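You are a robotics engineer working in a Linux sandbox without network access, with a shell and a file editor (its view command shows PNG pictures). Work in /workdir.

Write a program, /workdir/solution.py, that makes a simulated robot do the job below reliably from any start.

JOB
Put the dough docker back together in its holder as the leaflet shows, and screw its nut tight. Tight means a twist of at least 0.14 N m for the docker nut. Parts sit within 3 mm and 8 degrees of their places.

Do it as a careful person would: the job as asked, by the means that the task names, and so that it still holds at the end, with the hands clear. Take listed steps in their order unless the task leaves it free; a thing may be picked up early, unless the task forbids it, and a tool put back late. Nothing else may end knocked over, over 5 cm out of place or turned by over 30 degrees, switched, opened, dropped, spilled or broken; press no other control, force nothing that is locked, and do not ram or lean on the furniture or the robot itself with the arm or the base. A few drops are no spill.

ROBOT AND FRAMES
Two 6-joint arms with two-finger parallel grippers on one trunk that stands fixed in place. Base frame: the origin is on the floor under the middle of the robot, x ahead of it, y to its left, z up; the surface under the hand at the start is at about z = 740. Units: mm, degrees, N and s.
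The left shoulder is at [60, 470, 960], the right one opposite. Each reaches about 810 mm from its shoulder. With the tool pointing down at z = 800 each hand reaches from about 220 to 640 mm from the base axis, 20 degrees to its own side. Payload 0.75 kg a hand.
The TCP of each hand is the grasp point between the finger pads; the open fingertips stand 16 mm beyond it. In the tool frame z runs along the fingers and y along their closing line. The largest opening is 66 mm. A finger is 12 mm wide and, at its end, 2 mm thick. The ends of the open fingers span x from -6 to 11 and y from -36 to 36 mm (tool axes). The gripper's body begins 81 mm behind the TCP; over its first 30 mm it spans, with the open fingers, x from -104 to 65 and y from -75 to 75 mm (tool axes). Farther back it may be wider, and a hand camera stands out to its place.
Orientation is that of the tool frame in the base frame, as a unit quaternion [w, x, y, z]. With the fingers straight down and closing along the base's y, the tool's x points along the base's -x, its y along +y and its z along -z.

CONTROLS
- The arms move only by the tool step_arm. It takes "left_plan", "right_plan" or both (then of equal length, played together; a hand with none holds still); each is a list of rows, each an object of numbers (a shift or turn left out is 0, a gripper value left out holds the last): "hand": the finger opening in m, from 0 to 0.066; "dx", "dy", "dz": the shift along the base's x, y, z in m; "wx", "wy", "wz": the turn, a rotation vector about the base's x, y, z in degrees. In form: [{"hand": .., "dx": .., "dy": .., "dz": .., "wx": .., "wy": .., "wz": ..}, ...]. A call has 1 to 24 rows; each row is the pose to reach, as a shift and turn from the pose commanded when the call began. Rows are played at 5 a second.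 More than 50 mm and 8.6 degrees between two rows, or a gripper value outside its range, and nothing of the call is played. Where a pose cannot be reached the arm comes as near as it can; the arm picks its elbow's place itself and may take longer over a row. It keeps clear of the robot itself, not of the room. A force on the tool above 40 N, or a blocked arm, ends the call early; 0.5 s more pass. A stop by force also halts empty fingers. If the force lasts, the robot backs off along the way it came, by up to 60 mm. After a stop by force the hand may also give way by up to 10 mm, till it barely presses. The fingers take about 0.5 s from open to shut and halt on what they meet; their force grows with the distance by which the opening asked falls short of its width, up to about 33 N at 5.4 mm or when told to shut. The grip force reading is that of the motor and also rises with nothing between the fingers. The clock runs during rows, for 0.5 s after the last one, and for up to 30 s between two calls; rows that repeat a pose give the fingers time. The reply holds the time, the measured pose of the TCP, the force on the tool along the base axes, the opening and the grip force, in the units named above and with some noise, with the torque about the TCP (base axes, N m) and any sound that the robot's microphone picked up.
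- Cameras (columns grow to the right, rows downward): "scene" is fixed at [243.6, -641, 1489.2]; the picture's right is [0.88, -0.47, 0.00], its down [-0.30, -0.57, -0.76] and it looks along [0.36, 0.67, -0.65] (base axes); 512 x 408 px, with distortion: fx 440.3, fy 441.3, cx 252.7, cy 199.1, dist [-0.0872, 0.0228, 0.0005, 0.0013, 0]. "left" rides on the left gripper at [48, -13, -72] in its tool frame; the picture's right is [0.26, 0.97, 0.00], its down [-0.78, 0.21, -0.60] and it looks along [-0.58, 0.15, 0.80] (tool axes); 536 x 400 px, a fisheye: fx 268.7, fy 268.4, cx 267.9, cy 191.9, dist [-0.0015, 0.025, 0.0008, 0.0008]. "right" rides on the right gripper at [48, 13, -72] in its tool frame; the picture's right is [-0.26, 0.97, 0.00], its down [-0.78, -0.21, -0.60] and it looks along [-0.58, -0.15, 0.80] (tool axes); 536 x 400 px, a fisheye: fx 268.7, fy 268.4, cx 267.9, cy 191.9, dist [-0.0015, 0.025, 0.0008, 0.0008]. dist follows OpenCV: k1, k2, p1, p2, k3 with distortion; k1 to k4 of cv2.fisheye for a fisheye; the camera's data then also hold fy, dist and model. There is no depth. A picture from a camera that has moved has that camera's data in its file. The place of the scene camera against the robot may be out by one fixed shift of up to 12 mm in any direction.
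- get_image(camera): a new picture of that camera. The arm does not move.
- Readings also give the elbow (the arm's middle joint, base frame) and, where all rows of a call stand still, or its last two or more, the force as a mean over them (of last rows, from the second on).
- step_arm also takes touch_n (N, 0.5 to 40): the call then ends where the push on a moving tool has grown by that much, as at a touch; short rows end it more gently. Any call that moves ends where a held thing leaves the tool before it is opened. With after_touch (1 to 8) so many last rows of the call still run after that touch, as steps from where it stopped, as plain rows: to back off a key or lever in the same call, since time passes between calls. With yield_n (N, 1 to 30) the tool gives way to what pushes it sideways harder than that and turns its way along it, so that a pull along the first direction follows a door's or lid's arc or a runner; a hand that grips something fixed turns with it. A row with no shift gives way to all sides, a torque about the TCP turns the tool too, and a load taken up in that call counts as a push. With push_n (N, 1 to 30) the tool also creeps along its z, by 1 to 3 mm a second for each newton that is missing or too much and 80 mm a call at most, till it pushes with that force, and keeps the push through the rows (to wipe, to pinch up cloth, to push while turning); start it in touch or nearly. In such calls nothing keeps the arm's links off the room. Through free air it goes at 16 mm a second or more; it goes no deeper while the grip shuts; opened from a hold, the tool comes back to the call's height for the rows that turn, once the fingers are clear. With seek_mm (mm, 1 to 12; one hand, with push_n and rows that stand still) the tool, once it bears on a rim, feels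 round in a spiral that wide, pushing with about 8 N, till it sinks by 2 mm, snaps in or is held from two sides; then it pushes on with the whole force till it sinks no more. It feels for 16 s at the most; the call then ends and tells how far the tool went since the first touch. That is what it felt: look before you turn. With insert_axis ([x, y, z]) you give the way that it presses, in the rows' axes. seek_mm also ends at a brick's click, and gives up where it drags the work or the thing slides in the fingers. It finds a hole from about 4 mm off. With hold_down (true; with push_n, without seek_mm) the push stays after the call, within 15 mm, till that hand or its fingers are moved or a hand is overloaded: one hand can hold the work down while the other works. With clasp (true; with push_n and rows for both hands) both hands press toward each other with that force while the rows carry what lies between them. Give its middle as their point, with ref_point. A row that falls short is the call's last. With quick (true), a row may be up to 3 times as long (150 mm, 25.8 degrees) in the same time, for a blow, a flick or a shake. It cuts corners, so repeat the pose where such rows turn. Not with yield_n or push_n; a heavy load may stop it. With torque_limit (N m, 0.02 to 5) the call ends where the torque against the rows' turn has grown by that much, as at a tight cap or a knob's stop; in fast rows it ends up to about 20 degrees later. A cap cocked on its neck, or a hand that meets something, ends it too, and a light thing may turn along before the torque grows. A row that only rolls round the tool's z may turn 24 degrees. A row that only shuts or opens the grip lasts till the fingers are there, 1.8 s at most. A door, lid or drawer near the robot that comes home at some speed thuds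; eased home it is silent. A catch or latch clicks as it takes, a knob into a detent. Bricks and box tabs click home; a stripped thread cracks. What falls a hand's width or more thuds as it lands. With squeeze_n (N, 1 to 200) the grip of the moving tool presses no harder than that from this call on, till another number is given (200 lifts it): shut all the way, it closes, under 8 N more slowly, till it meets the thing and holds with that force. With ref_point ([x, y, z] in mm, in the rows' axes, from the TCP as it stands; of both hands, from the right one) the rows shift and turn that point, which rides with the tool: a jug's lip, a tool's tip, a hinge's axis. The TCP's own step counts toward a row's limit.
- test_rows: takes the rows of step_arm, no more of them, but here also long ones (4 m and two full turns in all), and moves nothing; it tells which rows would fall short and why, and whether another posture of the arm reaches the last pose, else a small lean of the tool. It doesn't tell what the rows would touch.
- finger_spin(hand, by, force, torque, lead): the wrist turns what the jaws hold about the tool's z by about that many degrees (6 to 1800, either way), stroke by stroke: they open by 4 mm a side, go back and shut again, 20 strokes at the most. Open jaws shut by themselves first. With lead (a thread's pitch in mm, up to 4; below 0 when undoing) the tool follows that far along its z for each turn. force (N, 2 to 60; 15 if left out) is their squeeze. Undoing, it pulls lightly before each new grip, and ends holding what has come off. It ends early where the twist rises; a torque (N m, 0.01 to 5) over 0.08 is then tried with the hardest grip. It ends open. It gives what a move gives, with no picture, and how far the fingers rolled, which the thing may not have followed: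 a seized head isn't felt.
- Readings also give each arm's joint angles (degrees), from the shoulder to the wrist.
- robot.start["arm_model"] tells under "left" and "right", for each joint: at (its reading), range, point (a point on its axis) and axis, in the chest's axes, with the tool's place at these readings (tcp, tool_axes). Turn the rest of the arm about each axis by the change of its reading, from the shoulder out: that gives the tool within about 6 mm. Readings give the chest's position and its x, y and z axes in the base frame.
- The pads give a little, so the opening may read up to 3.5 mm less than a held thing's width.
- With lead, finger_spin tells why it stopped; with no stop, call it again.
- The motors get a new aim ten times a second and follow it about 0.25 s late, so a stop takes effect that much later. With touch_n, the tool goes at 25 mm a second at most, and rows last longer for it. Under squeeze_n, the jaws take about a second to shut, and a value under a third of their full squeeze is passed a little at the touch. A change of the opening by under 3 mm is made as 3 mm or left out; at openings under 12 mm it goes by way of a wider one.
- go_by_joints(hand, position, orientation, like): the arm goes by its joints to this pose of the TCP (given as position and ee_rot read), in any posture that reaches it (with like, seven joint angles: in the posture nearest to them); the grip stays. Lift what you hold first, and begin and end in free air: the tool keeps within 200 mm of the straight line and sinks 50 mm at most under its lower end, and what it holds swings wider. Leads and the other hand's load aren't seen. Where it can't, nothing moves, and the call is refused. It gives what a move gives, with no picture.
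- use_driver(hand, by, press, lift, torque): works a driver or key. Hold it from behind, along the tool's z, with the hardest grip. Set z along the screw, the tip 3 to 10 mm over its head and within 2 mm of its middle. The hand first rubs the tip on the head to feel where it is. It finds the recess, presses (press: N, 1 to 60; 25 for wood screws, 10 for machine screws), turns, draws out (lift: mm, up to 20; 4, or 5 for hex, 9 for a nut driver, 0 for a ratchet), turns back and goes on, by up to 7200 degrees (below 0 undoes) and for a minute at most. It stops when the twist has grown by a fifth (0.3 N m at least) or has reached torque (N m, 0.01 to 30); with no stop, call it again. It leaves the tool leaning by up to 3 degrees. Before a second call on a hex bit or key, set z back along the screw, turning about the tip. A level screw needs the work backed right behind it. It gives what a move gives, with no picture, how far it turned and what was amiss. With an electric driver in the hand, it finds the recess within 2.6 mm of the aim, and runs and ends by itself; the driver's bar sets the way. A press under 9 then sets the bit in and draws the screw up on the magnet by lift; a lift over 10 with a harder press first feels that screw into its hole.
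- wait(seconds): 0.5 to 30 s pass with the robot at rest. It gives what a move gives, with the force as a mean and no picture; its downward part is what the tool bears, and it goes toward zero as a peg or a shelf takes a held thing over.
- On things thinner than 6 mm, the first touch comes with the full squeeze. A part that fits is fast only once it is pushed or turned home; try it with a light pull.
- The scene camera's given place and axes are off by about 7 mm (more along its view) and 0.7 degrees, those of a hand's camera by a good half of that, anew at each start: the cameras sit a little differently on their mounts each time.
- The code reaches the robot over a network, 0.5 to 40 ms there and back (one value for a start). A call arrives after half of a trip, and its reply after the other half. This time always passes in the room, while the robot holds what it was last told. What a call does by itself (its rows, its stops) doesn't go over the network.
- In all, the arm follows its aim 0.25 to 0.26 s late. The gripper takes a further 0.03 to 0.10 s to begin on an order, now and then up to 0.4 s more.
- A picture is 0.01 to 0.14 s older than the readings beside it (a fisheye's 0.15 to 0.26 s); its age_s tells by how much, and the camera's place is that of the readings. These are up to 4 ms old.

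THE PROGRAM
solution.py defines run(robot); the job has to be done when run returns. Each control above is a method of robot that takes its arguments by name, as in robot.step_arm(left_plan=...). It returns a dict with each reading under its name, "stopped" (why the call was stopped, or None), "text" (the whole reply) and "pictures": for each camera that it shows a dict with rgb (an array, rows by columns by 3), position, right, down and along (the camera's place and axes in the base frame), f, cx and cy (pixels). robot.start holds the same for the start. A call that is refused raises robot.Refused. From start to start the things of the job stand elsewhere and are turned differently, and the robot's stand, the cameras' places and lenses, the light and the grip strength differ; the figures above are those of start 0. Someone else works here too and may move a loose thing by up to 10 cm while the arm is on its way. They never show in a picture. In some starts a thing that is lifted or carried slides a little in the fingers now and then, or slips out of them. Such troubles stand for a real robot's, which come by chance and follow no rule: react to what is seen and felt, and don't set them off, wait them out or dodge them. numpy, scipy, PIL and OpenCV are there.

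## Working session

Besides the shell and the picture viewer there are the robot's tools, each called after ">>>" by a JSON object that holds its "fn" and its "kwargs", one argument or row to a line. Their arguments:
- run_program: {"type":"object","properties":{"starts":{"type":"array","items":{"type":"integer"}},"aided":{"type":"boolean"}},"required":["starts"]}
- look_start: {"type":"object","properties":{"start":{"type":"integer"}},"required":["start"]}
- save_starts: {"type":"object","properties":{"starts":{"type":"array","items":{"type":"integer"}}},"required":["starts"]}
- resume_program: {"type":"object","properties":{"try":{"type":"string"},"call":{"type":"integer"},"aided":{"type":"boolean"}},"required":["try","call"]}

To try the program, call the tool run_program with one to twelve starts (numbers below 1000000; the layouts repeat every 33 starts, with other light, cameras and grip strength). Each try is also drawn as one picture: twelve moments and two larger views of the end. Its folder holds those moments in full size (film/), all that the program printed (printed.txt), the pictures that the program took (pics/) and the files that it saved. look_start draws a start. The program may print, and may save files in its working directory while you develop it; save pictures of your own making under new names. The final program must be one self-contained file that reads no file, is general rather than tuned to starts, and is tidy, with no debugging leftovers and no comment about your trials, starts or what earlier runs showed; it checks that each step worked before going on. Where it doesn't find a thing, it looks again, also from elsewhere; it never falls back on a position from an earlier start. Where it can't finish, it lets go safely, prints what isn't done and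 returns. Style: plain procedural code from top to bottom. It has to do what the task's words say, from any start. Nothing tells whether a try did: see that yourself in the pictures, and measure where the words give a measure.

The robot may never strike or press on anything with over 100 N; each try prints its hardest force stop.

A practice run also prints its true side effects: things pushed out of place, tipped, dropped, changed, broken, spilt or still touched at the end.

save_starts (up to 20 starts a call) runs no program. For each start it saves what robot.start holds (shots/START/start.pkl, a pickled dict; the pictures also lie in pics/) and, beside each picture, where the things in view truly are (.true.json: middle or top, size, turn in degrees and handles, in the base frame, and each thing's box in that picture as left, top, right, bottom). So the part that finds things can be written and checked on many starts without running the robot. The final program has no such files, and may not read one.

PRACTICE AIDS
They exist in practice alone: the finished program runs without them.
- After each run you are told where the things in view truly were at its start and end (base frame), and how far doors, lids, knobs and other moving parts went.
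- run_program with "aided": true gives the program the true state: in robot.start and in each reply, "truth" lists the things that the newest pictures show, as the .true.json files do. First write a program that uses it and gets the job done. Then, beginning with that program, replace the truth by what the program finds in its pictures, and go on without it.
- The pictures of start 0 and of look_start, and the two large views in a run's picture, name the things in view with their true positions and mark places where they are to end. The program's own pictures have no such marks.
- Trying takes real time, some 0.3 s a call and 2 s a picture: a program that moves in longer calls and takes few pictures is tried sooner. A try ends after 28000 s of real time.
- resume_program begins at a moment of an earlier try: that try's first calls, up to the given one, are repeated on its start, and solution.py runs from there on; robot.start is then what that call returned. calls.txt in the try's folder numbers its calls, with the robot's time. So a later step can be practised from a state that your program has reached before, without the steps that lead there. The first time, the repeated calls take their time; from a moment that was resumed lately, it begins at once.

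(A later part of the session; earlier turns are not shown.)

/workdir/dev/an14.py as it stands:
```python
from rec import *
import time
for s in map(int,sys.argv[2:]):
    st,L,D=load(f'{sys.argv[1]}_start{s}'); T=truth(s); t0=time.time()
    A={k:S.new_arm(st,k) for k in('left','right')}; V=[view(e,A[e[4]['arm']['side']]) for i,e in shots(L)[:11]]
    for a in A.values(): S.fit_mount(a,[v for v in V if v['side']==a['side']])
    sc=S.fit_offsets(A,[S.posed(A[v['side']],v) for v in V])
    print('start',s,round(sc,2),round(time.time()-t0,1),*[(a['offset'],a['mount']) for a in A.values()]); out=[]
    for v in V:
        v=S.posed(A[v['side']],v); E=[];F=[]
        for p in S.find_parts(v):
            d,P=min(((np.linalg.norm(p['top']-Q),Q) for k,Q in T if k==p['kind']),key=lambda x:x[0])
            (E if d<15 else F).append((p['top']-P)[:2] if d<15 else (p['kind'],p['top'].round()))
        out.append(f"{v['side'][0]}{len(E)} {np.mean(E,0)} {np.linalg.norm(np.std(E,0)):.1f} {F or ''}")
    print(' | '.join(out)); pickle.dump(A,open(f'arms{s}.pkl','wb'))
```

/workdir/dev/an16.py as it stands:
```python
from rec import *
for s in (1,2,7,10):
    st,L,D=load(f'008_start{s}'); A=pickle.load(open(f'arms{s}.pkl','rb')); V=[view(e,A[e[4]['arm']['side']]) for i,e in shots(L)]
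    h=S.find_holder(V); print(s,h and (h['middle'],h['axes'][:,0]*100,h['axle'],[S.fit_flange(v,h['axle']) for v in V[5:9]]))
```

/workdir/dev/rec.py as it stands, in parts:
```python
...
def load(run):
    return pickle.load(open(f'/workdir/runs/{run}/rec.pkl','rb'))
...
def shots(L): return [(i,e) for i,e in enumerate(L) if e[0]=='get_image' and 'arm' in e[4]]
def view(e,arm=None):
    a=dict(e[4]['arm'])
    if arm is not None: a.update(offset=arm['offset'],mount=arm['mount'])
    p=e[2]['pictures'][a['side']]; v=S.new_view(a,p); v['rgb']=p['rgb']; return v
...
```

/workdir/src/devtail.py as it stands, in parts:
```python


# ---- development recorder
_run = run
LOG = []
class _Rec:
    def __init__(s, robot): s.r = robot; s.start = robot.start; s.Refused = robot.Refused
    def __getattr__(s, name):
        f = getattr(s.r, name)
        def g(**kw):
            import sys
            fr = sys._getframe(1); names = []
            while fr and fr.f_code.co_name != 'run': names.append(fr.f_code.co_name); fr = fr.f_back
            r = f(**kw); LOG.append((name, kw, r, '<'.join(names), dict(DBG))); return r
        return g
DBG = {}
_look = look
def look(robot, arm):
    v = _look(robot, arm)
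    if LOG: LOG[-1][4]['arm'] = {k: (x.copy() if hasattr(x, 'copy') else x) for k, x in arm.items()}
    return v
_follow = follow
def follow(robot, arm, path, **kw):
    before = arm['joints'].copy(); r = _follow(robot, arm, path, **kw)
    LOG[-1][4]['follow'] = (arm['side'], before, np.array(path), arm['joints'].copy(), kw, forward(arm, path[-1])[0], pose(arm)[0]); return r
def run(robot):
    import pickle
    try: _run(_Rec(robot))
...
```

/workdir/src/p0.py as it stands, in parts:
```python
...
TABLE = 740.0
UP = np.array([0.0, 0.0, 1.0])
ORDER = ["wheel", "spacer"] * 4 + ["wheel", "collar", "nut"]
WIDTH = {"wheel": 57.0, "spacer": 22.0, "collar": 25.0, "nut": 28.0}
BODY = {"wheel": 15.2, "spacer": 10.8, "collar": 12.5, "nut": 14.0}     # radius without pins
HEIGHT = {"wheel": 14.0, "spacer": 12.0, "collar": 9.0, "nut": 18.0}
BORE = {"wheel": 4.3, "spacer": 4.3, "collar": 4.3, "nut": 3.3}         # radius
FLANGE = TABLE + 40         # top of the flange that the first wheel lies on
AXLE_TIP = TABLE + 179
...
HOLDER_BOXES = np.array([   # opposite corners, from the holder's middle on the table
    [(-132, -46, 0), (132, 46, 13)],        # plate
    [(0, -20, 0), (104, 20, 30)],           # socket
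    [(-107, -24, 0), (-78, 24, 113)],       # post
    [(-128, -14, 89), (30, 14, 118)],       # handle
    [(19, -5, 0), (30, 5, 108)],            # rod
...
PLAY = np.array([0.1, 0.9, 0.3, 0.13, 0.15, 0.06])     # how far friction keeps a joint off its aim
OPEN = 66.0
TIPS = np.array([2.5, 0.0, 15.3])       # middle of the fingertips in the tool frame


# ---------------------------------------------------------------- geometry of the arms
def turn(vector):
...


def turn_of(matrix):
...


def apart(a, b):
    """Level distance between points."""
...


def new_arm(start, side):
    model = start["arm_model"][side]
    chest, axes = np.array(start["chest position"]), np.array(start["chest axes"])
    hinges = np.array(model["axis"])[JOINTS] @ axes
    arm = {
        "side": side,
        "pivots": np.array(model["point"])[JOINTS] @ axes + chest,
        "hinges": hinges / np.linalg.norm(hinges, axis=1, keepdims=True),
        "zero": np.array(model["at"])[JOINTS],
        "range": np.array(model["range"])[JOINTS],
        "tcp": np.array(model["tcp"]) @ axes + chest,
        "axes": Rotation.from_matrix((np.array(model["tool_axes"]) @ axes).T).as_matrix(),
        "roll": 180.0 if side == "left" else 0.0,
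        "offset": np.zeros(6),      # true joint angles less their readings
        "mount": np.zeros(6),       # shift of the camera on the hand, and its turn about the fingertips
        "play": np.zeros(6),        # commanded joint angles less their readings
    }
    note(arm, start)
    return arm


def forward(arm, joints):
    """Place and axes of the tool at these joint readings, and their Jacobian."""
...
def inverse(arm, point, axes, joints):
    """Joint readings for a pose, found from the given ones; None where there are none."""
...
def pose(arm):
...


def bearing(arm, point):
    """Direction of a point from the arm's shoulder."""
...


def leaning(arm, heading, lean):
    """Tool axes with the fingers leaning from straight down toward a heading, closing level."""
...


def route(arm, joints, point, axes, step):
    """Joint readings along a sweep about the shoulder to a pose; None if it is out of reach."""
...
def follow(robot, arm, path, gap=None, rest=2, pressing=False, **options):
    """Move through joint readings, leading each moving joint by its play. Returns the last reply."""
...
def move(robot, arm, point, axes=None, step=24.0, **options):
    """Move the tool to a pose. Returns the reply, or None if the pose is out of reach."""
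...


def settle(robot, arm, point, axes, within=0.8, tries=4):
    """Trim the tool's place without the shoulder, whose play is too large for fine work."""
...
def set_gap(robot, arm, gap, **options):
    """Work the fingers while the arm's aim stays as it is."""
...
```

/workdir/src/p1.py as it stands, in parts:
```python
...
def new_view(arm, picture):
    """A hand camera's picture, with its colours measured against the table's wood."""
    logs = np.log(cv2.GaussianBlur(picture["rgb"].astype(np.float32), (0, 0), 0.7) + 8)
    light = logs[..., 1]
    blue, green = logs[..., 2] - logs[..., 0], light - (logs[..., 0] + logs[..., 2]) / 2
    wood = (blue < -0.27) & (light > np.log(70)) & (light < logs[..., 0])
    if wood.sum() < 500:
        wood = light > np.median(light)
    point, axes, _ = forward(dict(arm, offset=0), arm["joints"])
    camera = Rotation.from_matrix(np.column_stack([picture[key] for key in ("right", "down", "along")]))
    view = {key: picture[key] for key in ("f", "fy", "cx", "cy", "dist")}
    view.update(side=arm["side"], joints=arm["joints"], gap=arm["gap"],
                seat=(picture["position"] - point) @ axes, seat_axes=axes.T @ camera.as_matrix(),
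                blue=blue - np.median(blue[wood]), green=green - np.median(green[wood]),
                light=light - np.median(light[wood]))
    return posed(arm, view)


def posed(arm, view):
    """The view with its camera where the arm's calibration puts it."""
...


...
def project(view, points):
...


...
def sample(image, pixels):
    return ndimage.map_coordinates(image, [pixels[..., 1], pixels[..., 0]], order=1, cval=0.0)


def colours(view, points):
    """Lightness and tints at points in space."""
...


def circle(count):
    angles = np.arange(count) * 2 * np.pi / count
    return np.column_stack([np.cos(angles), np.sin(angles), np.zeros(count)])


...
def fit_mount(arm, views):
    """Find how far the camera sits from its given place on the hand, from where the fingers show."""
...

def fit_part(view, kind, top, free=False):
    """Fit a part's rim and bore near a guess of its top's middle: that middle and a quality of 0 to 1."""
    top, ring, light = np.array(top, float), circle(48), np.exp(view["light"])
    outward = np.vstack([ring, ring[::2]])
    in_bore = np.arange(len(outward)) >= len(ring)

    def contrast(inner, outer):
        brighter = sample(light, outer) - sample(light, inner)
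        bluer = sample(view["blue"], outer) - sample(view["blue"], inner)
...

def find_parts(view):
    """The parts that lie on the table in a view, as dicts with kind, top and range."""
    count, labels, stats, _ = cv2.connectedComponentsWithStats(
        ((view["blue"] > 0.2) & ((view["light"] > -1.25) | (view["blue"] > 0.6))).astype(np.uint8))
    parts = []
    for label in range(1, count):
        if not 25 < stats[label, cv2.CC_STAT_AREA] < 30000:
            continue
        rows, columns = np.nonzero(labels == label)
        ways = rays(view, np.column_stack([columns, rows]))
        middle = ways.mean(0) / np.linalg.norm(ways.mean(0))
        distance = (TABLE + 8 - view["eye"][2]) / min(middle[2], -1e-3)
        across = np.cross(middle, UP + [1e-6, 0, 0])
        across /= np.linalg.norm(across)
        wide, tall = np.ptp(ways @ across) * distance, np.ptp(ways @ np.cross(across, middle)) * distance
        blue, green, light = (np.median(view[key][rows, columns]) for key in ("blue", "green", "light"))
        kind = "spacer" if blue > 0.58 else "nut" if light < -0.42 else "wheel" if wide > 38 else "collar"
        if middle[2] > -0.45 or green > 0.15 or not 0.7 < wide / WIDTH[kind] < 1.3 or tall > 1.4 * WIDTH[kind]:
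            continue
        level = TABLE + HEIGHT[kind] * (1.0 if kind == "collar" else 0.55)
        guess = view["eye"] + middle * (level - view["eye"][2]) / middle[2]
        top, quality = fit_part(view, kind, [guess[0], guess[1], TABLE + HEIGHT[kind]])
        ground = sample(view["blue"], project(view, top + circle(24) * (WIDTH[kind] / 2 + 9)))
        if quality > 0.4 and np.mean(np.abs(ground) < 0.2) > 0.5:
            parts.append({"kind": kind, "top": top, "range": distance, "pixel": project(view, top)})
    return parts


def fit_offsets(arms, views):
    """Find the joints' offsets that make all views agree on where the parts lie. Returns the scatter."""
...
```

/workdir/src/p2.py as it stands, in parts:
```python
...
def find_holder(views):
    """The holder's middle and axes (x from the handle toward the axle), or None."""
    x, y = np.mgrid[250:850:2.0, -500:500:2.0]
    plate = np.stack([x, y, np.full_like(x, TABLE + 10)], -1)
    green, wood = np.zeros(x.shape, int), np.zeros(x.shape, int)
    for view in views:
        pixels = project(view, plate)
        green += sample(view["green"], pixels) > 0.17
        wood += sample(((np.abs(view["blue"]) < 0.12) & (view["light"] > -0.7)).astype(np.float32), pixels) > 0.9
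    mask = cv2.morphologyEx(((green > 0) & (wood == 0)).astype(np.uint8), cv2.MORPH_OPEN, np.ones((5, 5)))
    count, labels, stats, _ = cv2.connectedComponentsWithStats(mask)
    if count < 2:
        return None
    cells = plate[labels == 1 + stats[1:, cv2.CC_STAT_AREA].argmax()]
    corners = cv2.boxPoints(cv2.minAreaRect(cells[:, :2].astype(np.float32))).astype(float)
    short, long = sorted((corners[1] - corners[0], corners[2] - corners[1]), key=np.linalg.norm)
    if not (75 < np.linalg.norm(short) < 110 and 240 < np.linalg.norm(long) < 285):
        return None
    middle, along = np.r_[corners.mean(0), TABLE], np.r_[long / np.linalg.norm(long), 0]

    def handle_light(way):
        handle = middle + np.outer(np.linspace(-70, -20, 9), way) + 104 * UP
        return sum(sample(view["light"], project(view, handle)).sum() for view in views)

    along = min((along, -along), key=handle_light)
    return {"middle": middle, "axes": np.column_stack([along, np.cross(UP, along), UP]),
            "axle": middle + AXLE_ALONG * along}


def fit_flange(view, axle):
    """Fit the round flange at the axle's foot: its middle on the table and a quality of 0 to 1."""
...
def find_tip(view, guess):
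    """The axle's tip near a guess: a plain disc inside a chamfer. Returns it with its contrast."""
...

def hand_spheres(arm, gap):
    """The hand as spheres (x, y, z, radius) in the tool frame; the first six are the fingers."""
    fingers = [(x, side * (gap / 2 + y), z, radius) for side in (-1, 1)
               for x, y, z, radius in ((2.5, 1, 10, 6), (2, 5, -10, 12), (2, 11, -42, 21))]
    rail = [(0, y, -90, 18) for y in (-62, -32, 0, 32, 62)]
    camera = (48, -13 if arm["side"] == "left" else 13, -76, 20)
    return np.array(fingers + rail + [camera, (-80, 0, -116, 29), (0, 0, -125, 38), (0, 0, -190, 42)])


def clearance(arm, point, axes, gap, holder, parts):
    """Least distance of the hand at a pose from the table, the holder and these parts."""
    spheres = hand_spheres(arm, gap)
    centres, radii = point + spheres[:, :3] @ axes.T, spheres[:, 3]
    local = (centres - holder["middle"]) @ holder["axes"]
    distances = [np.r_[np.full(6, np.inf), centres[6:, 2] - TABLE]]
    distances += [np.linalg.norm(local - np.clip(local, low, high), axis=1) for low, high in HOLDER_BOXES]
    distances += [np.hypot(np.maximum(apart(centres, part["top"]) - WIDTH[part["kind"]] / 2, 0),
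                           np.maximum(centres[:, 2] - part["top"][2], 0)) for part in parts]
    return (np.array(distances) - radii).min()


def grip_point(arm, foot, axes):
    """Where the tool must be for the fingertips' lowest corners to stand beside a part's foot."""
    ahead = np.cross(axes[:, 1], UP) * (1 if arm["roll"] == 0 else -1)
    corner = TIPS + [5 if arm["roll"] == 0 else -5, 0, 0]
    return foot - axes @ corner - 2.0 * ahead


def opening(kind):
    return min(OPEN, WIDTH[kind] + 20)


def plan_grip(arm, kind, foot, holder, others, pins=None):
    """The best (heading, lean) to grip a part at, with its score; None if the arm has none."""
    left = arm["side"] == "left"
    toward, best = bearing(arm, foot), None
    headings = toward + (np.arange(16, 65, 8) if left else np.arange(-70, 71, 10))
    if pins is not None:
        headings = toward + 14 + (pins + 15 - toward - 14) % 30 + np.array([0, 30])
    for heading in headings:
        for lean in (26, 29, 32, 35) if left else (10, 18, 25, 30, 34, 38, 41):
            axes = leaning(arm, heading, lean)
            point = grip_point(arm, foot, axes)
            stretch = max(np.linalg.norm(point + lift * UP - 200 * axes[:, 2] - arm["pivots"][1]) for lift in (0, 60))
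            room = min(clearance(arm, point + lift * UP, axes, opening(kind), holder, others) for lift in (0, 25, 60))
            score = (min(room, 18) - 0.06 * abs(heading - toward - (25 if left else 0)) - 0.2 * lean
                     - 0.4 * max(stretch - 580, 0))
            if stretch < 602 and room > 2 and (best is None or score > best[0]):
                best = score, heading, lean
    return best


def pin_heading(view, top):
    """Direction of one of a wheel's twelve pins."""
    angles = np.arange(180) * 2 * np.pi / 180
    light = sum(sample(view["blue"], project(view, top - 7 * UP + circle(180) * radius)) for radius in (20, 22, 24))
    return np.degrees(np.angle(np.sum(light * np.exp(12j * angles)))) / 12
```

>>> {"fn": "resume_program", "kwargs": {
  "try": "runs/011_start2",
  "call": 505,
  "aided": true
}}

```text
start 2: the program ran to its end; ended at 1118 s after 120 calls; force stops 0; side effects: none; picture: runs/012_start2/film.png
truly, at the start (base frame, mm): pin wheel middle [371.0, 203.0, 747.0], turned -121.0 degrees; docker spacer middle [479.0, 40.0, 746.0], turned -90.0 degrees; pin wheel middle [422.0, 340.0, 747.0], turned -98.0 degrees; docker spacer middle [395.0, -85.0, 746.0], turned -115.0 degrees; pin wheel middle [548.0, 234.0, 747.0], turned -84.0 degrees; docker spacer middle [487.0, -137.0, 746.0], turned -104.0 degrees; pin wheel middle [687.0, 231.0, 747.0], turned -67.0 degrees; docker spacer middle [633.0, -271.0, 746.0], turned -75.0 degrees; pin wheel middle [589.0, 332.0, 747.0], turned 3.0 degrees; end collar middle [686.0, -126.0, 744.0], turned -125.0 degrees; docker nut middle [457.0, -284.0, 749.0], turned -77.0 degrees; docker frame middle [570.0, -18.0, 836.0], turned -90.0 degrees
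truly, at the end (base frame, mm): pin wheel middle [371.0, 203.0, 747.0], turned -121.0 degrees; docker spacer middle [479.0, 40.0, 746.0], turned -90.0 degrees; pin wheel middle [422.0, 340.0, 747.0], turned -98.0 degrees; docker spacer middle [395.0, -85.0, 746.0], turned -115.0 degrees; pin wheel middle [548.0, 234.0, 747.0], turned -84.0 degrees; docker spacer middle [487.0, -137.0, 746.0], turned -104.0 degrees; pin wheel middle [687.0, 231.0, 747.0], turned -67.0 degrees; docker spacer middle [633.0, -271.0, 746.0], turned -75.0 degrees; end collar middle [686.0, -126.0, 744.0], turned -125.0 degrees; docker nut middle [571.0, 80.0, 919.0], turned -23.0 degrees; docker frame middle [570.0, -17.0, 836.0], turned -90.0 degrees; leaflet middle [878.0, 39.0, 873.0], turned -95.0 degrees
14 0.15 -23.0 -22.0 [567.0, 80.0, 919.0] rolled -31.3 [3.8, -2.7, -5.4] [-0.07, -0.1, -0.07] 13.0 ['stopped in row 20 ']
14 0.2 -23.0 -22.0 [567.0, 81.0, 919.0] rolled -34.6 [3.9, -2.3, 0.0] [-0.05, -0.1, -0.03] 12.6 []
14 0.25 -23.0 -22.0 [567.0, 80.0, 919.0] rolled -35.1 [2.6, -1.1, 0.0] [-0.09, -0.14, -0.01] 12.9 []
200 0.15 -23.0 -23.0 [568.0, 81.0, 919.0] rolled -12.1 [-1.2, 2.1, 0.1] [-0.06, -0.14, -0.08] 32.6 ['stopped in row 9 (']
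200 0.2 -23.0 -23.0 [567.0, 81.0, 919.0] rolled -28.6 [4.3, -4.2, -0.3] [0.02, 0.04, 0.01] 33.4 ['stopped in row 19 ']
200 0.25 -23.0 -23.0 [569.0, 80.0, 920.0] rolled -12.8 [0.4, -0.4, 0.0] [-0.01, 0.01, -0.08] 33.3 ['stopped in row 10 ']
200 0.3 -23.0 -23.0 [567.0, 80.0, 919.0] rolled -14.5 [2.9, -1.3, 0.5] [-0.02, 0.02, -0.09] 33.0 ['stopped in row 10 ']
200 0.35 -23.0 -23.0 [567.0, 81.0, 919.0] rolled -34.6 [6.6, -6.1, 1.0] [-0.05, -0.07, 0.27] 32.6 []
200 0.4 -23.0 -23.0 [567.0, 81.0, 919.0] rolled -34.4 [6.7, -7.0, -0.4] [0.04, 0.04, 0.34] 32.8 []
200 0.5 -23.0 -23.0 [567.0, 81.0, 919.0] rolled -35.1 [10.2, -8.8, 0.2] [0.0, -0.05, 0.3] 33.1 []
200 0.6 -23.0 -23.0 [567.0, 81.0, 919.0] rolled -33.9 [8.1, -6.7, 0.4] [-0.11, -0.19, 0.24] 32.6 []
200 0.8 -23.0 -23.0 [567.0, 81.0, 919.0] rolled -34.3 [8.3, -6.0, 0.1] [-0.14, -0.04, 0.21] 32.4 []
200 2 -23.0 -23.0 [567.0, 81.0, 919.0] rolled -33.4 [8.6, -7.1, 1.2] [0.02, 0.02, 0.32] 32.4 []
200 2 -23.0 -23.0 [567.0, 81.0, 919.0] rolled -34.0 [9.4, -8.0, -1.0] [0.09, 0.02, 0.35] 33.0 []
```

```bash
cd /workdir/src; cp p1.py p1_old.py; python3 - <<'E'
s=open('p1.py').read()
a=s.index('def fit_part'); b=s.index('def find_parts')
s=s[:a]+'''def edge_score(view, middles, outline, outward, band):
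    """How well an outline, set at each of these middles, runs along a change of colour: 0 to 1."""
    inner, outer = (colours(view, middles[:, None] + outline + side * band * outward) for side in (-1, 1))
    change = np.linalg.norm((outer - inner) * [1, 1.5, 1.5], axis=-1)
    return (change / (change + 0.3)).mean(1)


def fit_part(view, kind, top, span=4.0, rise=0.0):
    """Find the middle of a part's top within span, and rise along the view, of a guess; and a score."""
    top, ring, bore = np.array(top, float), circle(36), circle(12)
    to_eye = view["eye"] - top
    rim = ring * BODY[kind]
    if kind in ("spacer", "nut"):
        rim -= np.outer(ring @ to_eye > BODY[kind], HEIGHT[kind] * UP)
    outline, outward = np.vstack([rim, bore * BORE[kind]]), np.vstack([ring, bore])
    band = 0.9 * np.linalg.norm(to_eye) / view["f"]
    step, lift = max(0.6, band), 3.0
    for _ in range(3):
        level, up = (size * np.arange(-(limit // size), limit // size + 1) for limit, size in ((span, step), (rise, lift)))
        x, y, z = (grid.reshape(-1, 1) for grid in np.meshgrid(level, level, up))
        tops = top + x * [1, 0, 0] + y * [0, 1, 0] + z * to_eye / to_eye[2]
        score = edge_score(view, tops, outline, outward, max(band, 0.7 * step))
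        top = tops[score.argmax()]
        span, step, rise, lift = step, step / 2.9, min(rise, lift), lift / 2.9
    return top, score.max()


'''+s[b:]
s=s.replace('quality > 0.4 and','quality > 0.35 and').replace('''"pixel": project(view, top)})''','''"pixel": project(view, top), "q": quality})''')
open('p1.py','w').write(s)
s=open('p0.py').read()
s=s.replace('FLANGE = TABLE + 40 ','FLANGE = TABLE + 42 ')
open('p0.py','w').write(s)
E
cat p0.py p1.py p2.py xs.py x2.py x3.py devtail.py > ../solution.py; cd ../dev; python3 an14.py 008 1 2 7 10 | tr -s ' ' | sed 's/array//g' | cut -c1-420; python3 - <<'E' | tr -s ' '
from rec import *
for run,ks in(('009_start2',[(18,'wheel'),(19,'wheel'),(20,'wheel'),(22,'wheel'),(29,'spacer'),(30,'spacer'),(31,'spacer'),(33,'spacer'),(41,'spacer'),(41,'wheel')]),('010_start2',[(22,'nut'),(23,'nut'),(24,'nut'),(26,'nut'),(30,'nut')])):
    st,L,D=load(run); sh=shots(L)
    for k,kind in ks:
        v=view(sh[k][1]); R=v['tool_axes']; g=v['tool']-S.grip_point(D['arms']['left'],np.zeros(3),R)+(S.HEIGHT[kind]-1)*S.UP
        t,q=S.fit_part(v,kind,g,6,9); print(k,kind,R.T@(t-v['tool']),round(q,2),end=' | ')
E
```

```text
start 1 1.06 1.4 (([-0.2, 0.5, -0.6, -0. , 0.3, 2.6]), ([-1.7, -2. , -7.1, -0.3, -0.3, -0.1])) (([-0.1, 0.5, -0.3, 1. , -1.7, 1.5]), ([-1.6, -1.9, -4.1, -0.3, -0.4, 0. ]))
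r3 [5.8 3. ] 1.5 | r5 [4.9 1.9] 1.5 | r5 [5.1 2.5] 1.5 | r3 [4.3 0.6] 0.6 | r3 [4.3 1.9] 1.6 [('nut', ([ 617., -293., 758.]))] | l6 [3.9 1.3] 1.5 | l6 [5.1 1.2] 1.6 [('collar', ([723., 284., 749.]))] | l5 [3.5 3.4] 1.9 | l7 [3.1 1.3] 2.2 | l4 [4.4 1.5] 1.4 | l9 [4.1 2.2] 2.2 
start 2 0.8 1.4 (([-0.9, 0.2, -0.2, 2.1, 1.7, -1.5]), ([-0.2, 2.9, 1.3, -0.4, -0.3, 0. ])) (([-0.2, 0.3, -0.2, 1.1, -0. , 0.4]), ([ 0.7, -0.1, -5.6, 0.4, 0.2, 0. ]))
r6 [-2.3 2.7] 4.1 | r5 [-0.9 2.1] 1.0 | r4 [-0.8 2.4] 0.7 | r3 [-0.5 2.3] 0.6 | r4 [-1.1 2.1] 1.1 | l7 [-1.9 2. ] 1.4 | l6 [-1.4 2.4] 1.2 | l7 [-1.4 2.4] 1.5 | l6 [-3. 2.1] 1.7 | l5 [-2.2 1.7] 1.0 | l8 [-1.8 1.8] 1.5 
start 7 0.7 1.4 (([-0.2, -0. , 0. , 0.9, -0.7, -1.7]), ([ 6. , -0.3, -7.2, -0.3, 0.2, 0.1])) (([-1.2, 0.1, -0.2, 3.5, 0.5, 1.5]), ([ 1.2, 0.9, -4.6, 0.2, -0.4, 0. ]))
r4 [1.2 0.6] 0.9 | r5 [0.6 0.3] 0.8 | r5 [1. 0.7] 0.8 | r4 [0.7 0.2] 0.7 | r6 [2.3 0.3] 3.4 | l8 [1.6 0.6] 1.0 | l7 [1.2 0.4] 1.6 | l5 [2.3 0.5] 1.6 | l6 [1.3 0.3] 1.1 | l5 [1.2 0.8] 0.7 | l9 [1.1 0.3] 0.9 
start 10 0.79 1.4 (([ 1.4, 0.7, -0.2, -5.5, 1.2, 7.7]), ([ 2.6, -1.7, -3.8, 0.1, -0.2, -0.1])) (([ 2. , 0. , 0.3, -3.4, -0.5, 1. ]), ([-0.8, 1.9, 1. , 0.4, 0.3, 0. ]))
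r5 [-4.1 3.5] 1.5 | r2 [-4.7 5. ] 1.1 | r5 [-4.5 3.8] 1.0 | r5 [-4.2 3.9] 1.5 | r3 [-4. 3.1] 0.9 [('collar', ([428., 81., 749.]))] | l10 [-5.2 4. ] 3.1 | l6 [-5. 4.6] 1.6 | l4 [-6. 5.7] 1.1 | l5 [-5.7 5.3] 1.0 | l6 [-5.2 4.6] 1.3 | l7 [-4.7 4.2] 3.5 
18 wheel [ 6.5 -0.1 1.5] 0.4 | 19 wheel [ 6. -0.2 1.6] 0.4 | 20 wheel [6.4 0.2 1.8] 0.43 | 22 wheel [ 7.2 -0.4 0.7] 0.38 | 29 spacer [ 4.7 -0.3 5. ] 0.72 | 30 spacer [ 4.7 -0.1 4.4] 0.71 | 31 spacer [ 5. -0.2 4.9] 0.69 | 33 spacer [ 4.8 -0.2 4.4] 0.57 | 41 spacer [ 7.7 -6.2 7.6] 0.34 | 41 wheel [11.8 -6.6 -1.5] 0.32 | 22 nut [ 3.7 -0. 4.6] 0.59 | 23 nut [4.3 0.1 3.4] 0.61 | 24 nut [ 2.6 -0.2 7.4] 0.57 | 26 nut [ 2.6 -0.2 7.7] 0.56 | 30 nut [ 2.8 -0.4 6.8] 0.56 | 
```

```bash
cd /workdir/src; python3 - <<'E'
s=open('p1.py').read()
s=s.replace('''                light=light - np.median(light[wood]))
''','''                light=np.pad(light[1:-1, 1:-1] - np.median(light[wood]), 1, constant_values=-3))
''').replace('order=1, cval=0.0)','order=1, mode="nearest")')
s=s.replace('''    count, labels, stats, _ = cv2.connectedComponentsWithStats(
        ((view["blue"] > 0.2) & ((view["light"] > -1.25) | (view["blue"] > 0.6))).astype(np.uint8))
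''','''    holder = ndimage.binary_dilation(ndimage.binary_opening(view["green"] > 0.2), iterations=3)
    count, labels, stats, _ = cv2.connectedComponentsWithStats(
        (((view["blue"] > 0.2) & ~holder) | (view["light"] < -1.0)).astype(np.uint8))
''').replace('''        blue, green, light = (np.median(view[key][rows, columns]) for key in ("blue", "green", "light"))''','''        blue, light = (np.median(view[key][rows, columns]) for key in ("blue", "light"))''').replace(' or green > 0.15 or ',' or blue < 0.2 or ')
s=s.replace('''        ground = sample(view["blue"], project(view, top + circle(24) * (WIDTH[kind] / 2 + 9)))
        if quality > 0.35 and np.mean(np.abs(ground) < 0.2) > 0.5:''','''        if quality > 0.3 and is_wood(view, top + circle(24) * (WIDTH[kind] / 2 + 9)).mean() > 0.5:''').replace(', "q": quality','')
s=s.replace('''def circle(count):''','''def is_wood(view, points):
    light, blue, _ = np.moveaxis(colours(view, points), -1, 0)
    return (np.abs(blue) < 0.15) & (light > -0.8)


def circle(count):''')
open('p1.py','w').write(s)
s=open('p2.py').read()
s=s.replace('''        pixels = project(view, plate)
        green += sample(view["green"], pixels) > 0.17
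        wood += sample(((np.abs(view["blue"]) < 0.12) & (view["light"] > -0.7)).astype(np.float32), pixels) > 0.9
''','''        green += sample(view["green"], project(view, plate)) > 0.17
        wood += is_wood(view, plate)
''')
a=s.index('def hand_spheres'); b=s.index('def grip_point')
s=s[:a]+'''def clearance(arm, point, axes, gap, holder, parts):
    """Least distance of the hand and its load, as spheres, from the table, the holder and these parts."""
    low = [(x, side * (gap / 2 + y), z, radius) for side in (-1, 1)
           for x, y, z, radius in ((2.5, 1, 10, 6), (2, 5, -10, 12), (2, 11, -42, 21))]
    if arm["load"]:
        kind, top = arm["load"]["kind"], arm["load"]["top"]
        low += [(*(top + (spot * (WIDTH[kind] / 2 - 7) - HEIGHT[kind] / 2 * UP) @ axes), 9) for spot in circle(8)]
    high = [(0, y, -90, 18) for y in (-62, -32, 0, 32, 62)]
    high += [(48, -13 if arm["side"] == "left" else 13, -76, 20), (-80, 0, -116, 29), (0, 0, -125, 38), (0, 0, -190, 42)]
    spheres = np.array(low + high)
    centres = point + spheres[:, :3] @ axes.T
    local = (centres - holder["middle"]) @ holder["axes"]
    distances = [np.r_[np.full(len(low), np.inf), centres[len(low):, 2] - TABLE]]
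    distances += [np.linalg.norm(local - np.clip(local, *box), axis=1) for box in HOLDER_BOXES]
    distances += [np.hypot(np.maximum(apart(centres, part["top"]) - WIDTH[part["kind"]] / 2, 0),
                           np.maximum(centres[:, 2] - part["top"][2], 0)) for part in parts]
    return (np.array(distances) - spheres[:, 3]).min()


def stretch(arm, point, axes):
    """Distance of the wrist from the shoulder."""
    return np.linalg.norm(point - 200 * axes[:, 2] - arm["pivots"][1])


'''+s[b:]
a=s.index('def plan_grip'); b=s.index('def pin_heading')
s=s[:a]+'''def plan_grip(world, arm, part):
    """The best (score, heading, lean) to grip a part at; None if the arm has no way to."""
    left, foot = arm["side"] == "left", np.r_[part["top"][:2], TABLE]
    others = [other for other in world["parts"] if other is not part and apart(other["top"], foot) < 220]
    toward, plans = bearing(arm, foot), []
    swings = np.arange(14, 65, 8) if left else np.arange(-70, 71, 10)
    if "pins" in part:      # each finger goes between two pins
        swings = 10 + (part["pins"] + 15 - toward - 10) % 30 + np.array([0, 30])
    for swing in swings:
        for lean in (26, 29, 32, 35) if left else (10, 18, 25, 30, 34, 38, 41):
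            axes = leaning(arm, toward + swing, lean)
            points = grip_point(arm, foot, axes) + np.outer([0, 25, HOVER], UP)
            reach = max(stretch(arm, point, axes) for point in points)
            if reach > STRETCH:
                continue
            room = min(clearance(arm, point, axes, opening(part["kind"]), world["holder"], others) for point in points)
            if room > 2:
                score = min(room, 18) - 0.06 * abs(swing - 28 * left) - 0.2 * lean - 0.4 * max(reach - 580, 0)
                plans.append((score, toward + swing, lean))
    return max(plans, default=None)


'''+s[b:]
open('p2.py','w').write(s)
s=open('p0.py').read()
s=s.replace('OPEN = 66.0\n','''OPEN = 66.0
STRETCH = 601.0             # farthest that the wrist goes from the shoulder
HOVER = 60.0                # height from which a part is looked at and to which it is lifted
''').replace('''less their readings
    }''','''less their readings
        "load": None,               # the part in the hand: kind, lean, and its top in the tool frame
    }''')
open('p0.py','w').write(s)
E
cat > p3.py <<'E'
# ---------------------------------------------------------------- looking over the table

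STATIONS = {    # place of the tool, heading and lean; each arm rests at its last station
    "right": [((380, -230, 1000), 30, 0), ((520, -250, 940), 10, 0), ((400, -160, 900), 65, 10),
              ((400, -330, 880), 20, 20), ((330, -380, 950), 15, 10)],
    "left": [((400, 170, 1020), 80, 0), ((440, -10, 990), -25, 28), ((550, 50, 980), -20, 28),
             ((610, 270, 950), 0, 28), ((420, 230, 880), -5, 28), ((440, 230, 950), -10, 28)]}


def survey(robot, world, shift):
    """Pictures from all stations, each moved by a shift."""
    views = []
    for side, stations in STATIONS.items():
        arm = world["arms"][side]
        for point, heading, lean in stations:
            if travel(robot, world, arm, np.add(point, shift), leaning(arm, heading, lean), gap=OPEN):
                views.append(look(robot, arm))
    return views


def remember(world, view):
    """Update the list of loose parts: forget those where bare wood shows, and note those seen."""
    parts, holder = world["parts"], world["holder"]
    parts[:] = [part for part in parts if np.linalg.norm(part["top"] - view["eye"]) > 420
                or not is_wood(view, part["top"] + circle(12) * 0.7 * BODY[part["kind"]]).all()]
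    for seen in find_parts(view):
        if np.all(np.abs((seen["top"] - holder["middle"]) @ holder["axes"])[:2] < HOLDER_BOXES[0, 1, :2]):
            continue
        known = next((part for part in parts if apart(part["top"], seen["top"]) < 20), None)
        if known is None:
            parts.append(seen)
        elif seen["range"] < max(1.1 * known["range"], 220):
            known.update(seen)


def missing(world, kinds):
    return [kind for kind in WIDTH if sum(part["kind"] == kind for part in world["parts"]) < kinds.count(kind)]


def get_bearings(robot, world):
    """Calibrate both arms on the table's things, and find the holder and the parts."""
    arms, views = world["arms"], []
    for shift in ((0, 0, 0), (-40, -45, 10), (-30, 55, 10)):
        views += survey(robot, world, shift)
        for side, arm in arms.items():
            fit_mount(arm, [view for view in views if view["side"] == side])
        scatter = fit_offsets(arms, [posed(arms[view["side"]], view) for view in views])
        views = [posed(arms[view["side"]], view) for view in views]
        world["holder"], world["parts"] = find_holder(views) if scatter < 3 else None, []
        if world["holder"]:
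            for view in views:
                remember(world, view)
            if not missing(world, ORDER):
                break
    return world["holder"] is not None


def search(robot, world, kind):
    """Look over the table again, from other places too, till a part of this kind is known."""
    for shift in ((0, 0, 0), (-40, -45, 10), (-30, 55, 10), (-120, 0, 20)):
        for side, stations in STATIONS.items():
            arm = world["arms"][side]
            for point, heading, lean in stations[1:]:
                if travel(robot, world, arm, np.add(point, shift), leaning(arm, heading, lean), gap=OPEN):
                    remember(world, look(robot, arm))
        if not missing(world, [kind]):
            return


def travel(robot, world, arm, point, axes, gap=None):
    """Go to a pose by the lowest way that keeps clear of things. Returns whether it got there."""
    start, start_axes = pose(arm)
    point, shoulder = np.asarray(point, float), arm["pivots"][0]

    def raised(spot, level, radius):
        return np.r_[shoulder[:2] + (spot - shoulder)[:2] * min(1, radius / apart(spot, shoulder)), max(spot[2], level)]

    def room(joints):
        if world["holder"] is None:
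            return np.inf
        return clearance(arm, *forward(arm, joints)[:2], max(arm["gap"], gap or 0), world["holder"], world["parts"])

    ways = [[]] + [[(raised(start, level, radius), start_axes), (raised(point, level, radius), axes)][keep]
                   for level in (830, 900, 985) for radius in (700, 600, 520)
                   for keep in (slice(0, 1), slice(1, 2), slice(0, 2))]
    best, best_margin = None, -np.inf
    for way in ways:
        path = [arm["joints"]]
        for goal in way + [(point, axes)]:
            leg = route(arm, path[-1], *goal, step=22)
            if leg is None:
                break
            path += leg
        else:
            rooms, steps = np.array([room(joints) for joints in path]), np.arange(len(path))
            wanted = np.minimum(24, np.minimum(rooms[0] + 4 * steps, rooms[-1] + 4 * steps[::-1]) - 3)
            if (rooms - wanted).min() > best_margin:
                best, best_margin = path[1:], (rooms - wanted).min()
            if best_margin >= 0:
                break
    return best_margin > -12 and not follow(robot, arm, best, gap=gap)["stopped"]


def park(robot, world, arm):
    point, heading, lean = STATIONS[arm["side"]][-1]
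    return apart(pose(arm)[0], point) < 30 or travel(robot, world, arm, point, leaning(arm, heading, lean))


# ---------------------------------------------------------------- picking up and setting down

def holding(arm):
    """Whether the fingers are still as far apart as their load is wide."""
    if arm["load"] and not -9 < arm["gap"] - WIDTH[arm["load"]["kind"]] < 2:
        arm["load"] = None
    return arm["load"] is not None


def let_go(robot, arm, kind):
    set_gap(robot, arm, opening(kind))
    arm["load"] = None


def lower(robot, arm, point, axes):
    """Come down to a pose close over the table without leaning on it. Returns whether it got there."""
    settle(robot, arm, point + (pose(arm)[0][2] - point[2]) * UP, axes, within=1.2)
    reply = move(robot, arm, point + 4 * UP, axes, step=4, touch_n=15)
    for _ in range(3):
        if reply is None or reply["stopped"] or pose(arm)[0][2] < point[2] + 1.3:
            break
        reply = move(robot, arm, point, axes, step=2, touch_n=15)
    if reply and reply[arm["side"] + "_wrist_force"][2] > 10:
        move(robot, arm, pose(arm)[0] + 1.0 * UP, axes)
    return pose(arm)[0][2] < point[2] + 3.5


def refit_load(view, arm):
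    """Measure again where the held part sits in the fingers."""
    load = arm["load"]
    guess = view["tool"] + view["tool_axes"] @ load["top"]
    top, _ = fit_part(view, load["kind"], guess, span=7, rise=12)
    if abs(top[2] - guess[2]) < 5:      # apparent size tells the height only roughly
        top, _ = fit_part(view, load["kind"], guess, span=7)
    load["top"] = (top - view["tool"]) @ view["tool_axes"]


def pick(robot, world, arm, part):
    """Take a part off the table. Returns whether the hand holds it."""
    kind = part["kind"]
    for height in (HOVER + 15, HOVER, 24):
        plan = plan_grip(world, arm, part)
        if plan is None:
            return False
        aimed, axes = np.r_[part["top"][:2], TABLE], leaning(arm, *plan[1:])
        point = grip_point(arm, aimed, axes)
        if height == HOVER + 15:
            arrived = travel(robot, world, arm, point + HOVER * UP, axes, gap=opening(kind))
        elif height == HOVER:
            if np.linalg.norm(turn_of(axes @ pose(arm)[1].T)) > 6:
                move(robot, arm, point + 50 * UP, axes)
            continue
        else:
            arrived = move(robot, arm, point + height * UP, axes, step=9)
        view = look(robot, arm)
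        remember(world, view)
        part["top"], quality = fit_part(view, kind, part["top"], span=6)
        if not arrived or not any(part is other for other in world["parts"]) or apart(part["top"], aimed) > 12:
            return False
        if kind == "wheel" and height > HOVER:
            part["pins"] = pin_heading(view, part["top"])
    point = grip_point(arm, np.r_[part["top"][:2], TABLE], axes) + 1.5 * UP
    if lower(robot, arm, point, axes):
        set_gap(robot, arm, 0, squeeze_n=SQUEEZE)
        arm["load"] = {"kind": kind, "lean": plan[2], "top": (part["top"] - pose(arm)[0]) @ pose(arm)[1]}
    if holding(arm):
        world["parts"][:] = [other for other in world["parts"] if other is not part]
    else:
        let_go(robot, arm, kind)
    move(robot, arm, point + 45 * UP, axes, step=12)
    if holding(arm):
        refit_load(look(robot, arm), arm)
    return holding(arm)


def free_spot(world):
    """A clear place on the table that both arms reach well."""
    x, y = np.mgrid[330:471:10.0, -50:131:10.0]
    spots = np.column_stack([x.ravel(), y.ravel(), np.full(x.size, TABLE)])
    local = (spots - world["holder"]["middle"]) @ world["holder"]["axes"]
    rooms = [apart(local, np.clip(local, *HOLDER_BOXES[0])) - 30]
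    rooms += [apart(spots, part["top"]) - WIDTH[part["kind"]] / 2 for part in world["parts"]]
    return spots[np.argmax(np.minimum(np.min(rooms, axis=0), 65) - 0.08 * apart(spots, [420, 20]))]


def set_down(robot, world, arm):
    """Put the held part on a free spot and note where it lies."""
    kind, lean = arm["load"]["kind"], arm["load"]["lean"]
    part = {"kind": kind, "top": free_spot(world) + HEIGHT[kind] * UP, "range": np.inf}
    axes = leaning(arm, bearing(arm, part["top"]) + 25 * (arm["side"] == "left"), lean)
    point = part["top"] - axes @ arm["load"]["top"]
    if travel(robot, world, arm, point + 40 * UP, axes) and holding(arm):
        move(robot, arm, point + 20 * UP, axes, step=8)
        lower(robot, arm, point - 0.5 * UP, axes)
        world["parts"].append(part)
    let_go(robot, arm, kind)
    move(robot, arm, pose(arm)[0] + HOVER * UP, step=12)
    remember(world, look(robot, arm))


def fetch(robot, world, kind):
    """Get a part of this kind into the left hand, by way of the right one where it lies too far."""
    left, right = world["arms"]["left"], world["arms"]["right"]
    for _ in range(8):
        if missing(world, [kind]):
            search(robot, world, kind)
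        choices = []
        for part in (part for part in world["parts"] if part["kind"] == kind):
            for arm, bonus in ((left, 8), (right, 0)):
                plan = plan_grip(world, arm, part)
                if plan:
                    choices.append((plan[0] + bonus - 6 * part.get("misses", 0), arm, part))
        if not choices:
            return False
        _, arm, part = max(choices, key=lambda choice: choice[0])
        park(robot, world, right if arm is left else left)
        if not pick(robot, world, arm, part):
            part["misses"] = part.get("misses", 0) + 1
            part.pop("pins", None)
            move(robot, arm, np.r_[pose(arm)[0][:2], max(pose(arm)[0][2], TABLE + 80)], gap=OPEN)
            remember(world, look(robot, arm))
        elif arm is left:
            return True
        else:
            set_down(robot, world, right)
    return False


E
cat > p4.py <<'E'
# ---------------------------------------------------------------- at the axle

def over_axle(world, lean):
    """Tool axes for the work at the axle; they leave a held wheel's pins square with the frame."""
    arm, holder = world["arms"]["left"], world["holder"]
    square = np.degrees(np.arctan2(holder["axes"][1, 0], holder["axes"][0, 0])) + 15
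    toward = bearing(arm, holder["axle"]) + 8
    return leaning(arm, toward + (square - toward) % 30, lean)


def note_tip(world, view):
    tip, contrast = find_tip(view, world["tip"])
    if contrast > 0.15 and apart(tip, world["holder"]["axle"]) < 5:
        world["tip"] = tip


def find_axle(robot, world):
    """Measure the axle's foot and tip from the posture in which parts go on it."""
    arm, holder = world["arms"]["left"], world["holder"]
    axes = over_axle(world, 26)
    for aside in ((-25, -20), (-30, 20), (-45, 0)):
        if travel(robot, world, arm, holder["axle"] + [*aside, AXLE_TIP - TABLE + 50], axes, gap=OPEN):
            axle, quality = fit_flange(look(robot, arm), holder["axle"])
            if quality > 0.5:
                holder["axle"], world["tip"] = axle, np.r_[axle[:2], AXLE_TIP]
                for height in (30, -35):
                    move(robot, arm, grip_point(arm, world["tip"] + height * UP, axes), axes, step=10)
                note_tip(world, look(robot, arm))
                move(robot, arm, grip_point(arm, world["tip"] + 35 * UP, axes), axes, step=12)
                return True
    return False


def carry_point(arm, foot, axes):
    """Where the tool must be for the held part's underside to be at foot."""
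    return foot + HEIGHT[arm["load"]["kind"]] * UP - axes @ arm["load"]["top"]


def load_level(arm):
    point, axes = pose(arm)
    return (point + axes @ arm["load"]["top"])[2] - HEIGHT[arm["load"]["kind"]]


def line_up(robot, world, axes, aside):
    """Hold the part just over the axle's tip, or aside of it. Returns whether it is still held."""
    arm = world["arms"]["left"]
    move(robot, arm, carry_point(arm, world["tip"] + aside + 11 * UP, axes), axes, step=5)
    if holding(arm):
        refit_load(look(robot, arm), arm)
        settle(robot, arm, carry_point(arm, world["tip"] + aside + 7 * UP, axes), axes, within=0.7, tries=5)
    return holding(arm)


def sink(robot, world, axes, aside, level, step):
    """Lower the held part along the axle toward a level; returns the level that it came to."""
    arm = world["arms"]["left"]
    foot = np.r_[(world["tip"] + aside)[:2], level]
    move(robot, arm, carry_point(arm, foot, axes), axes, step=step, pressing=True, touch_n=18)
    return load_level(arm)


def on_top(view, world, kind, level):
    """Whether the uppermost part on the axle is of this kind."""
    top = np.r_[world["holder"]["axle"][:2], level + HEIGHT[kind]]
    away = circle(24)[circle(24) @ (view["eye"] - top) <= 0]
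    light, blue, green = np.median(colours(view, top + away * (12.5 if level < FLANGE + 1 else 8.5)), axis=0)
    DBG.setdefault('top', []).append((kind, light, blue, green, fit_part(view, kind, top, 3, 12), top, len(LOG) - 1))
    if kind == "collar":
        return True
    return blue > 0.7 if kind == "spacer" else blue < 0.7 and green < 0.15


def stack(robot, world, level):
    """Slide the held part down the axle to rest at this level. Returns whether it lies there."""
    arm = world["arms"]["left"]
    kind, axes = arm["load"]["kind"], over_axle(world, arm["load"]["lean"])
    clear = grip_point(arm, world["tip"] + 35 * UP, axes)
    if not travel(robot, world, arm, carry_point(arm, world["tip"] + 28 * UP, axes), axes):
        return False
    for aside in np.vstack([np.zeros((2, 3)), 2.5 * circle(4)]):
        if not holding(arm) or not line_up(robot, world, axes, aside):
            let_go(robot, arm, kind)
            break
        if sink(robot, world, axes, aside, max(level + 1, AXLE_TIP - 22), 3.5) < AXLE_TIP - 13:
            sink(robot, world, axes, aside, max(level + 1, AXLE_TIP - 45), 4.5)
            let_go(robot, arm, kind)
            note_tip(world, look(robot, arm))
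            break
    move(robot, arm, clear, axes, step=10)
    return not holding(arm) and on_top(look(robot, arm), world, kind, level)


def stroke(robot, arm, centre, degrees, step, **options):
    """Turn the hand about the upright through a point, counterclockwise from above for degrees over 0."""
    (point, axes), path = pose(arm), [arm["joints"]]
    for angle in np.linspace(0, degrees, int(abs(degrees) / step) + 2)[1:]:
        about = turn(angle * UP)
        joints = inverse(arm, centre + about @ np.r_[(point - centre)[:2], 0], about @ axes, path[-1])
        path.append(path[-1] if joints is None else joints)
    return follow(robot, arm, path[1:], **options)


def start_nut(robot, world):
    """Set the held nut on the thread and give it a first turn. Returns whether it sits there."""
    arm = world["arms"]["left"]
    axes = leaning(arm, bearing(arm, world["tip"]) + 30, arm["load"]["lean"])
    if not travel(robot, world, arm, carry_point(arm, world["tip"] + 28 * UP, axes), axes):
        return False
    levels = []     # the first touch is beside the bore, to feel how high the tip is
    for aside in np.vstack([6.5 * axes[:, 1], np.zeros((2, 3)), 1.6 * circle(6)]):
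        if not holding(arm) or not line_up(robot, world, axes, aside):
            break
        levels.append(sink(robot, world, axes, aside, AXLE_TIP - 10, 2.5))
        DBG['nutlevels'] = levels
        if holding(arm) and levels[-1] < levels[0] - 1.8:
            centre = np.r_[world["tip"][:2], pose(arm)[0][2] - 4]
            stroke(robot, arm, centre, -20, 4, pressing=True)
            let_go(robot, arm, "nut")
            return True
    move(robot, arm, grip_point(arm, world["tip"] + 35 * UP, axes), axes, step=10)
    return False


def tighten(robot, world):
    """Screw the nut down stroke by stroke till it resists with the twist asked for."""
    arm, lean, sweep = world["arms"]["left"], 44, 48
    top = world["tip"] + 15 * UP
    axes = leaning(arm, bearing(arm, top) + 8 + sweep, lean)
    heights, stops = [], 0
    for count in range(110):
        move(robot, arm, top - 4 * UP, axes, step=12)
        settle(robot, arm, top - 4 * UP, axes, within=2.0)
        if count % 4 == 0 or stops:
            seen, quality = fit_part(look(robot, arm), "nut", top, span=6, rise=6)
            if quality < 0.4:
                return False
            heights.append(seen[2])
            top[2] = seen[2]
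        set_gap(robot, arm, 0, squeeze_n=200)
        if not -6 < arm["gap"] - WIDTH["nut"] < 2:
            return False
        reply = stroke(robot, arm, top - 7 * UP, -sweep, 2 if stops else 5, pressing=True, torque_limit=TWIST)
        DBG.setdefault('strokes', []).append((count, heights[-1], reply['stopped'], reply['left_wrist_force'], reply['left_wrist_torque'], pose(arm)[0] - top, tr(LOG[-1][2], 'nut', top)))
        set_gap(robot, arm, opening("nut"))
        stops = stops + 1 if "torque" in (reply["stopped"] or "") else 0
        if stops >= 3:
            return heights[0] - np.median(heights[-3:]) > 3.5
    return False


def assemble(robot, world):
    """Do the steps in order. Returns what is left undone, or None."""
    if not get_bearings(robot, world) or not find_axle(robot, world):
        return "all of it: the holder and its axle were not found"
    arm, level = world["arms"]["left"], FLANGE
    for number, kind in enumerate(ORDER):
        for _ in range(5):
            if not fetch(robot, world, kind):
                return "no %s could be picked up; not fitted: %s" % (kind, ", ".join(ORDER[number:]))
            if start_nut(robot, world) if kind == "nut" else stack(robot, world, level):
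                break
            if holding(arm):
                set_down(robot, world, arm)
        else:
            return "the %s would not go on the axle; not fitted: %s" % (kind, ", ".join(ORDER[number:]))
        level += HEIGHT[kind]
    tight = tighten(robot, world)
    move(robot, arm, pose(arm)[0] + 45 * UP - 20 * pose(arm)[1][:, 2], gap=OPEN, step=10)
    return None if tight else "the nut is not tight"


def run(robot):
    arms = {side: new_arm(robot.start, side) for side in ("left", "right")}
    world = {"arms": arms, "holder": None, "parts": [], "tip": None}
    DBG.update(arms=arms, world=world)
    undone = assemble(robot, world)
    for arm in arms.values():
        if holding(arm):
            set_down(robot, world, arm)
        park(robot, world, arm)
    print("Not done: " + undone if undone else "The docker is assembled and its nut is tight.")
E
python3 - <<'E'
s=open('/workdir/src/p0.py').read()
s=s.replace('OPEN = 66.0\n','''OPEN = 66.0
SQUEEZE = 22.0              # N, to carry a part
TWIST = 0.22                # N m, well over the 0.14 that count as tight
''')
open('/workdir/src/p0.py','w').write(s)
s=open('/workdir/src/devtail.py').read()
s=s.replace("DBG = {}\n","""DBG = {}
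def tr(r, kind, near):
    c = [t for t in r.get('truth', []) if kind in t['name']]
    if not c: return None
    t = min(c, key=lambda t: apart(t['centre'], near)); return t['centre'], t['tilt'], t['yaw']
""").replace("'<'.join(names), dict(DBG))","'<'.join(names), {})")
open('/workdir/src/devtail.py','w').write(s)
E
cat > build.sh <<'E'
cd /workdir/src; cat p0.py p1.py p2.py p3.py p4.py devtail.py > ../solution.py; python3 -c "import ast;ast.parse(open('../solution.py').read())"
E
sh build.sh; cd ../dev; python3 an14.py 008 1 2 7 10 | tr -s ' ' | sed 's/array//g' | grep -v start | cut -c1-330; python3 an16.py | sed 's/array//g;s/np.float64//g' | tr -s ' '| cut -c1-100; sed -i 's/SURVEY/STATIONS/' dry.py; python3 dry.py | grep fail
```

```text
r3 [6.7 3.9] 1.6 | r4 [5.3 2.8] 1.5 | r4 [6.4 3.2] 1.0 [('collar', ([609., 133., 749.]))] | r3 [5.2 2.5] 0.5 | r4 [5.3 3.2] 1.2 | l7 [4.5 2.4] 2.2 | l6 [5.7 1.9] 1.8 | l5 [4.2 4.5] 2.2 | l7 [3.4 2. ] 2.4 | l4 [4.9 2.3] 1.6 | l8 [4.2 3.1] 2.5 
r5 [-0.6 2.2] 1.3 | r5 [-1. 1.7] 1.2 | r4 [-0.9 2. ] 0.9 [('collar', ([603., 133., 749.]))] | r3 [-1.1 2.1] 0.4 | r3 [-0.9 1.9] 0.7 | l7 [-2.1 1.3] 1.2 | l5 [-1.5 1.9] 1.5 | l7 [-1.3 2.1] 1.8 | l6 [-3.3 1.3] 1.4 | l4 [-2.4 1. ] 1.0 | l8 [-2.1 1.5] 1.7 
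r4 [1.5 0.5] 0.8 | r5 [0.7 0.3] 0.8 | r5 [1.2 0.8] 0.7 [('collar', ([610., 130., 749.]))] | r4 [0.4 0.2] 0.8 | r5 [0.7 0.3] 1.0 | l8 [1.6 0.6] 1.5 | l5 [2. 0.1] 0.8 | l5 [1.7 0.5] 1.1 | l5 [1.3 0.3] 0.8 | l4 [1.2 0.9] 0.3 | l8 [1.2 0.3] 0.7 
r5 [-3.8 3.8] 1.5 | r2 [-4.6 5.3] 1.2 | r5 [-4.2 4.1] 1.1 | r4 [-3.9 3.7] 1.0 | r3 [-3.6 3.5] 0.9 | l10 [-5.3 5. ] 2.0 | l5 [-4.3 5. ] 1.2 | l3 [-6. 5.7] 1.3 | l4 [-5.4 5.6] 0.6 | l5 [-5.4 4.8] 1.4 | l6 [-4.6 5.7] 1.4 
1 (([574.2, 2. , 740. ]), ([ -0.9, 100. , -0. ]), ([573.4, 81. , 740. ]), [(([572.9, 82.9, 740. ]), 
2 (([567., 1., 740.]), ([ 0., 100., 0.]), ([567., 80., 740.]), [(([567. , 80.9, 740. ]), (0.85)), ((
7 (([571., -1., 740.]), ([ 0., 100., 0.]), ([571., 78., 740.]), [(([571.4, 80.4, 740. ]), (0.8)), ((
10 (([565., 5., 740.]), ([ 0., 100., 0.]), ([565., 84., 740.]), [(([564.3, 88.2, 740. ]), (0.325)), 
```

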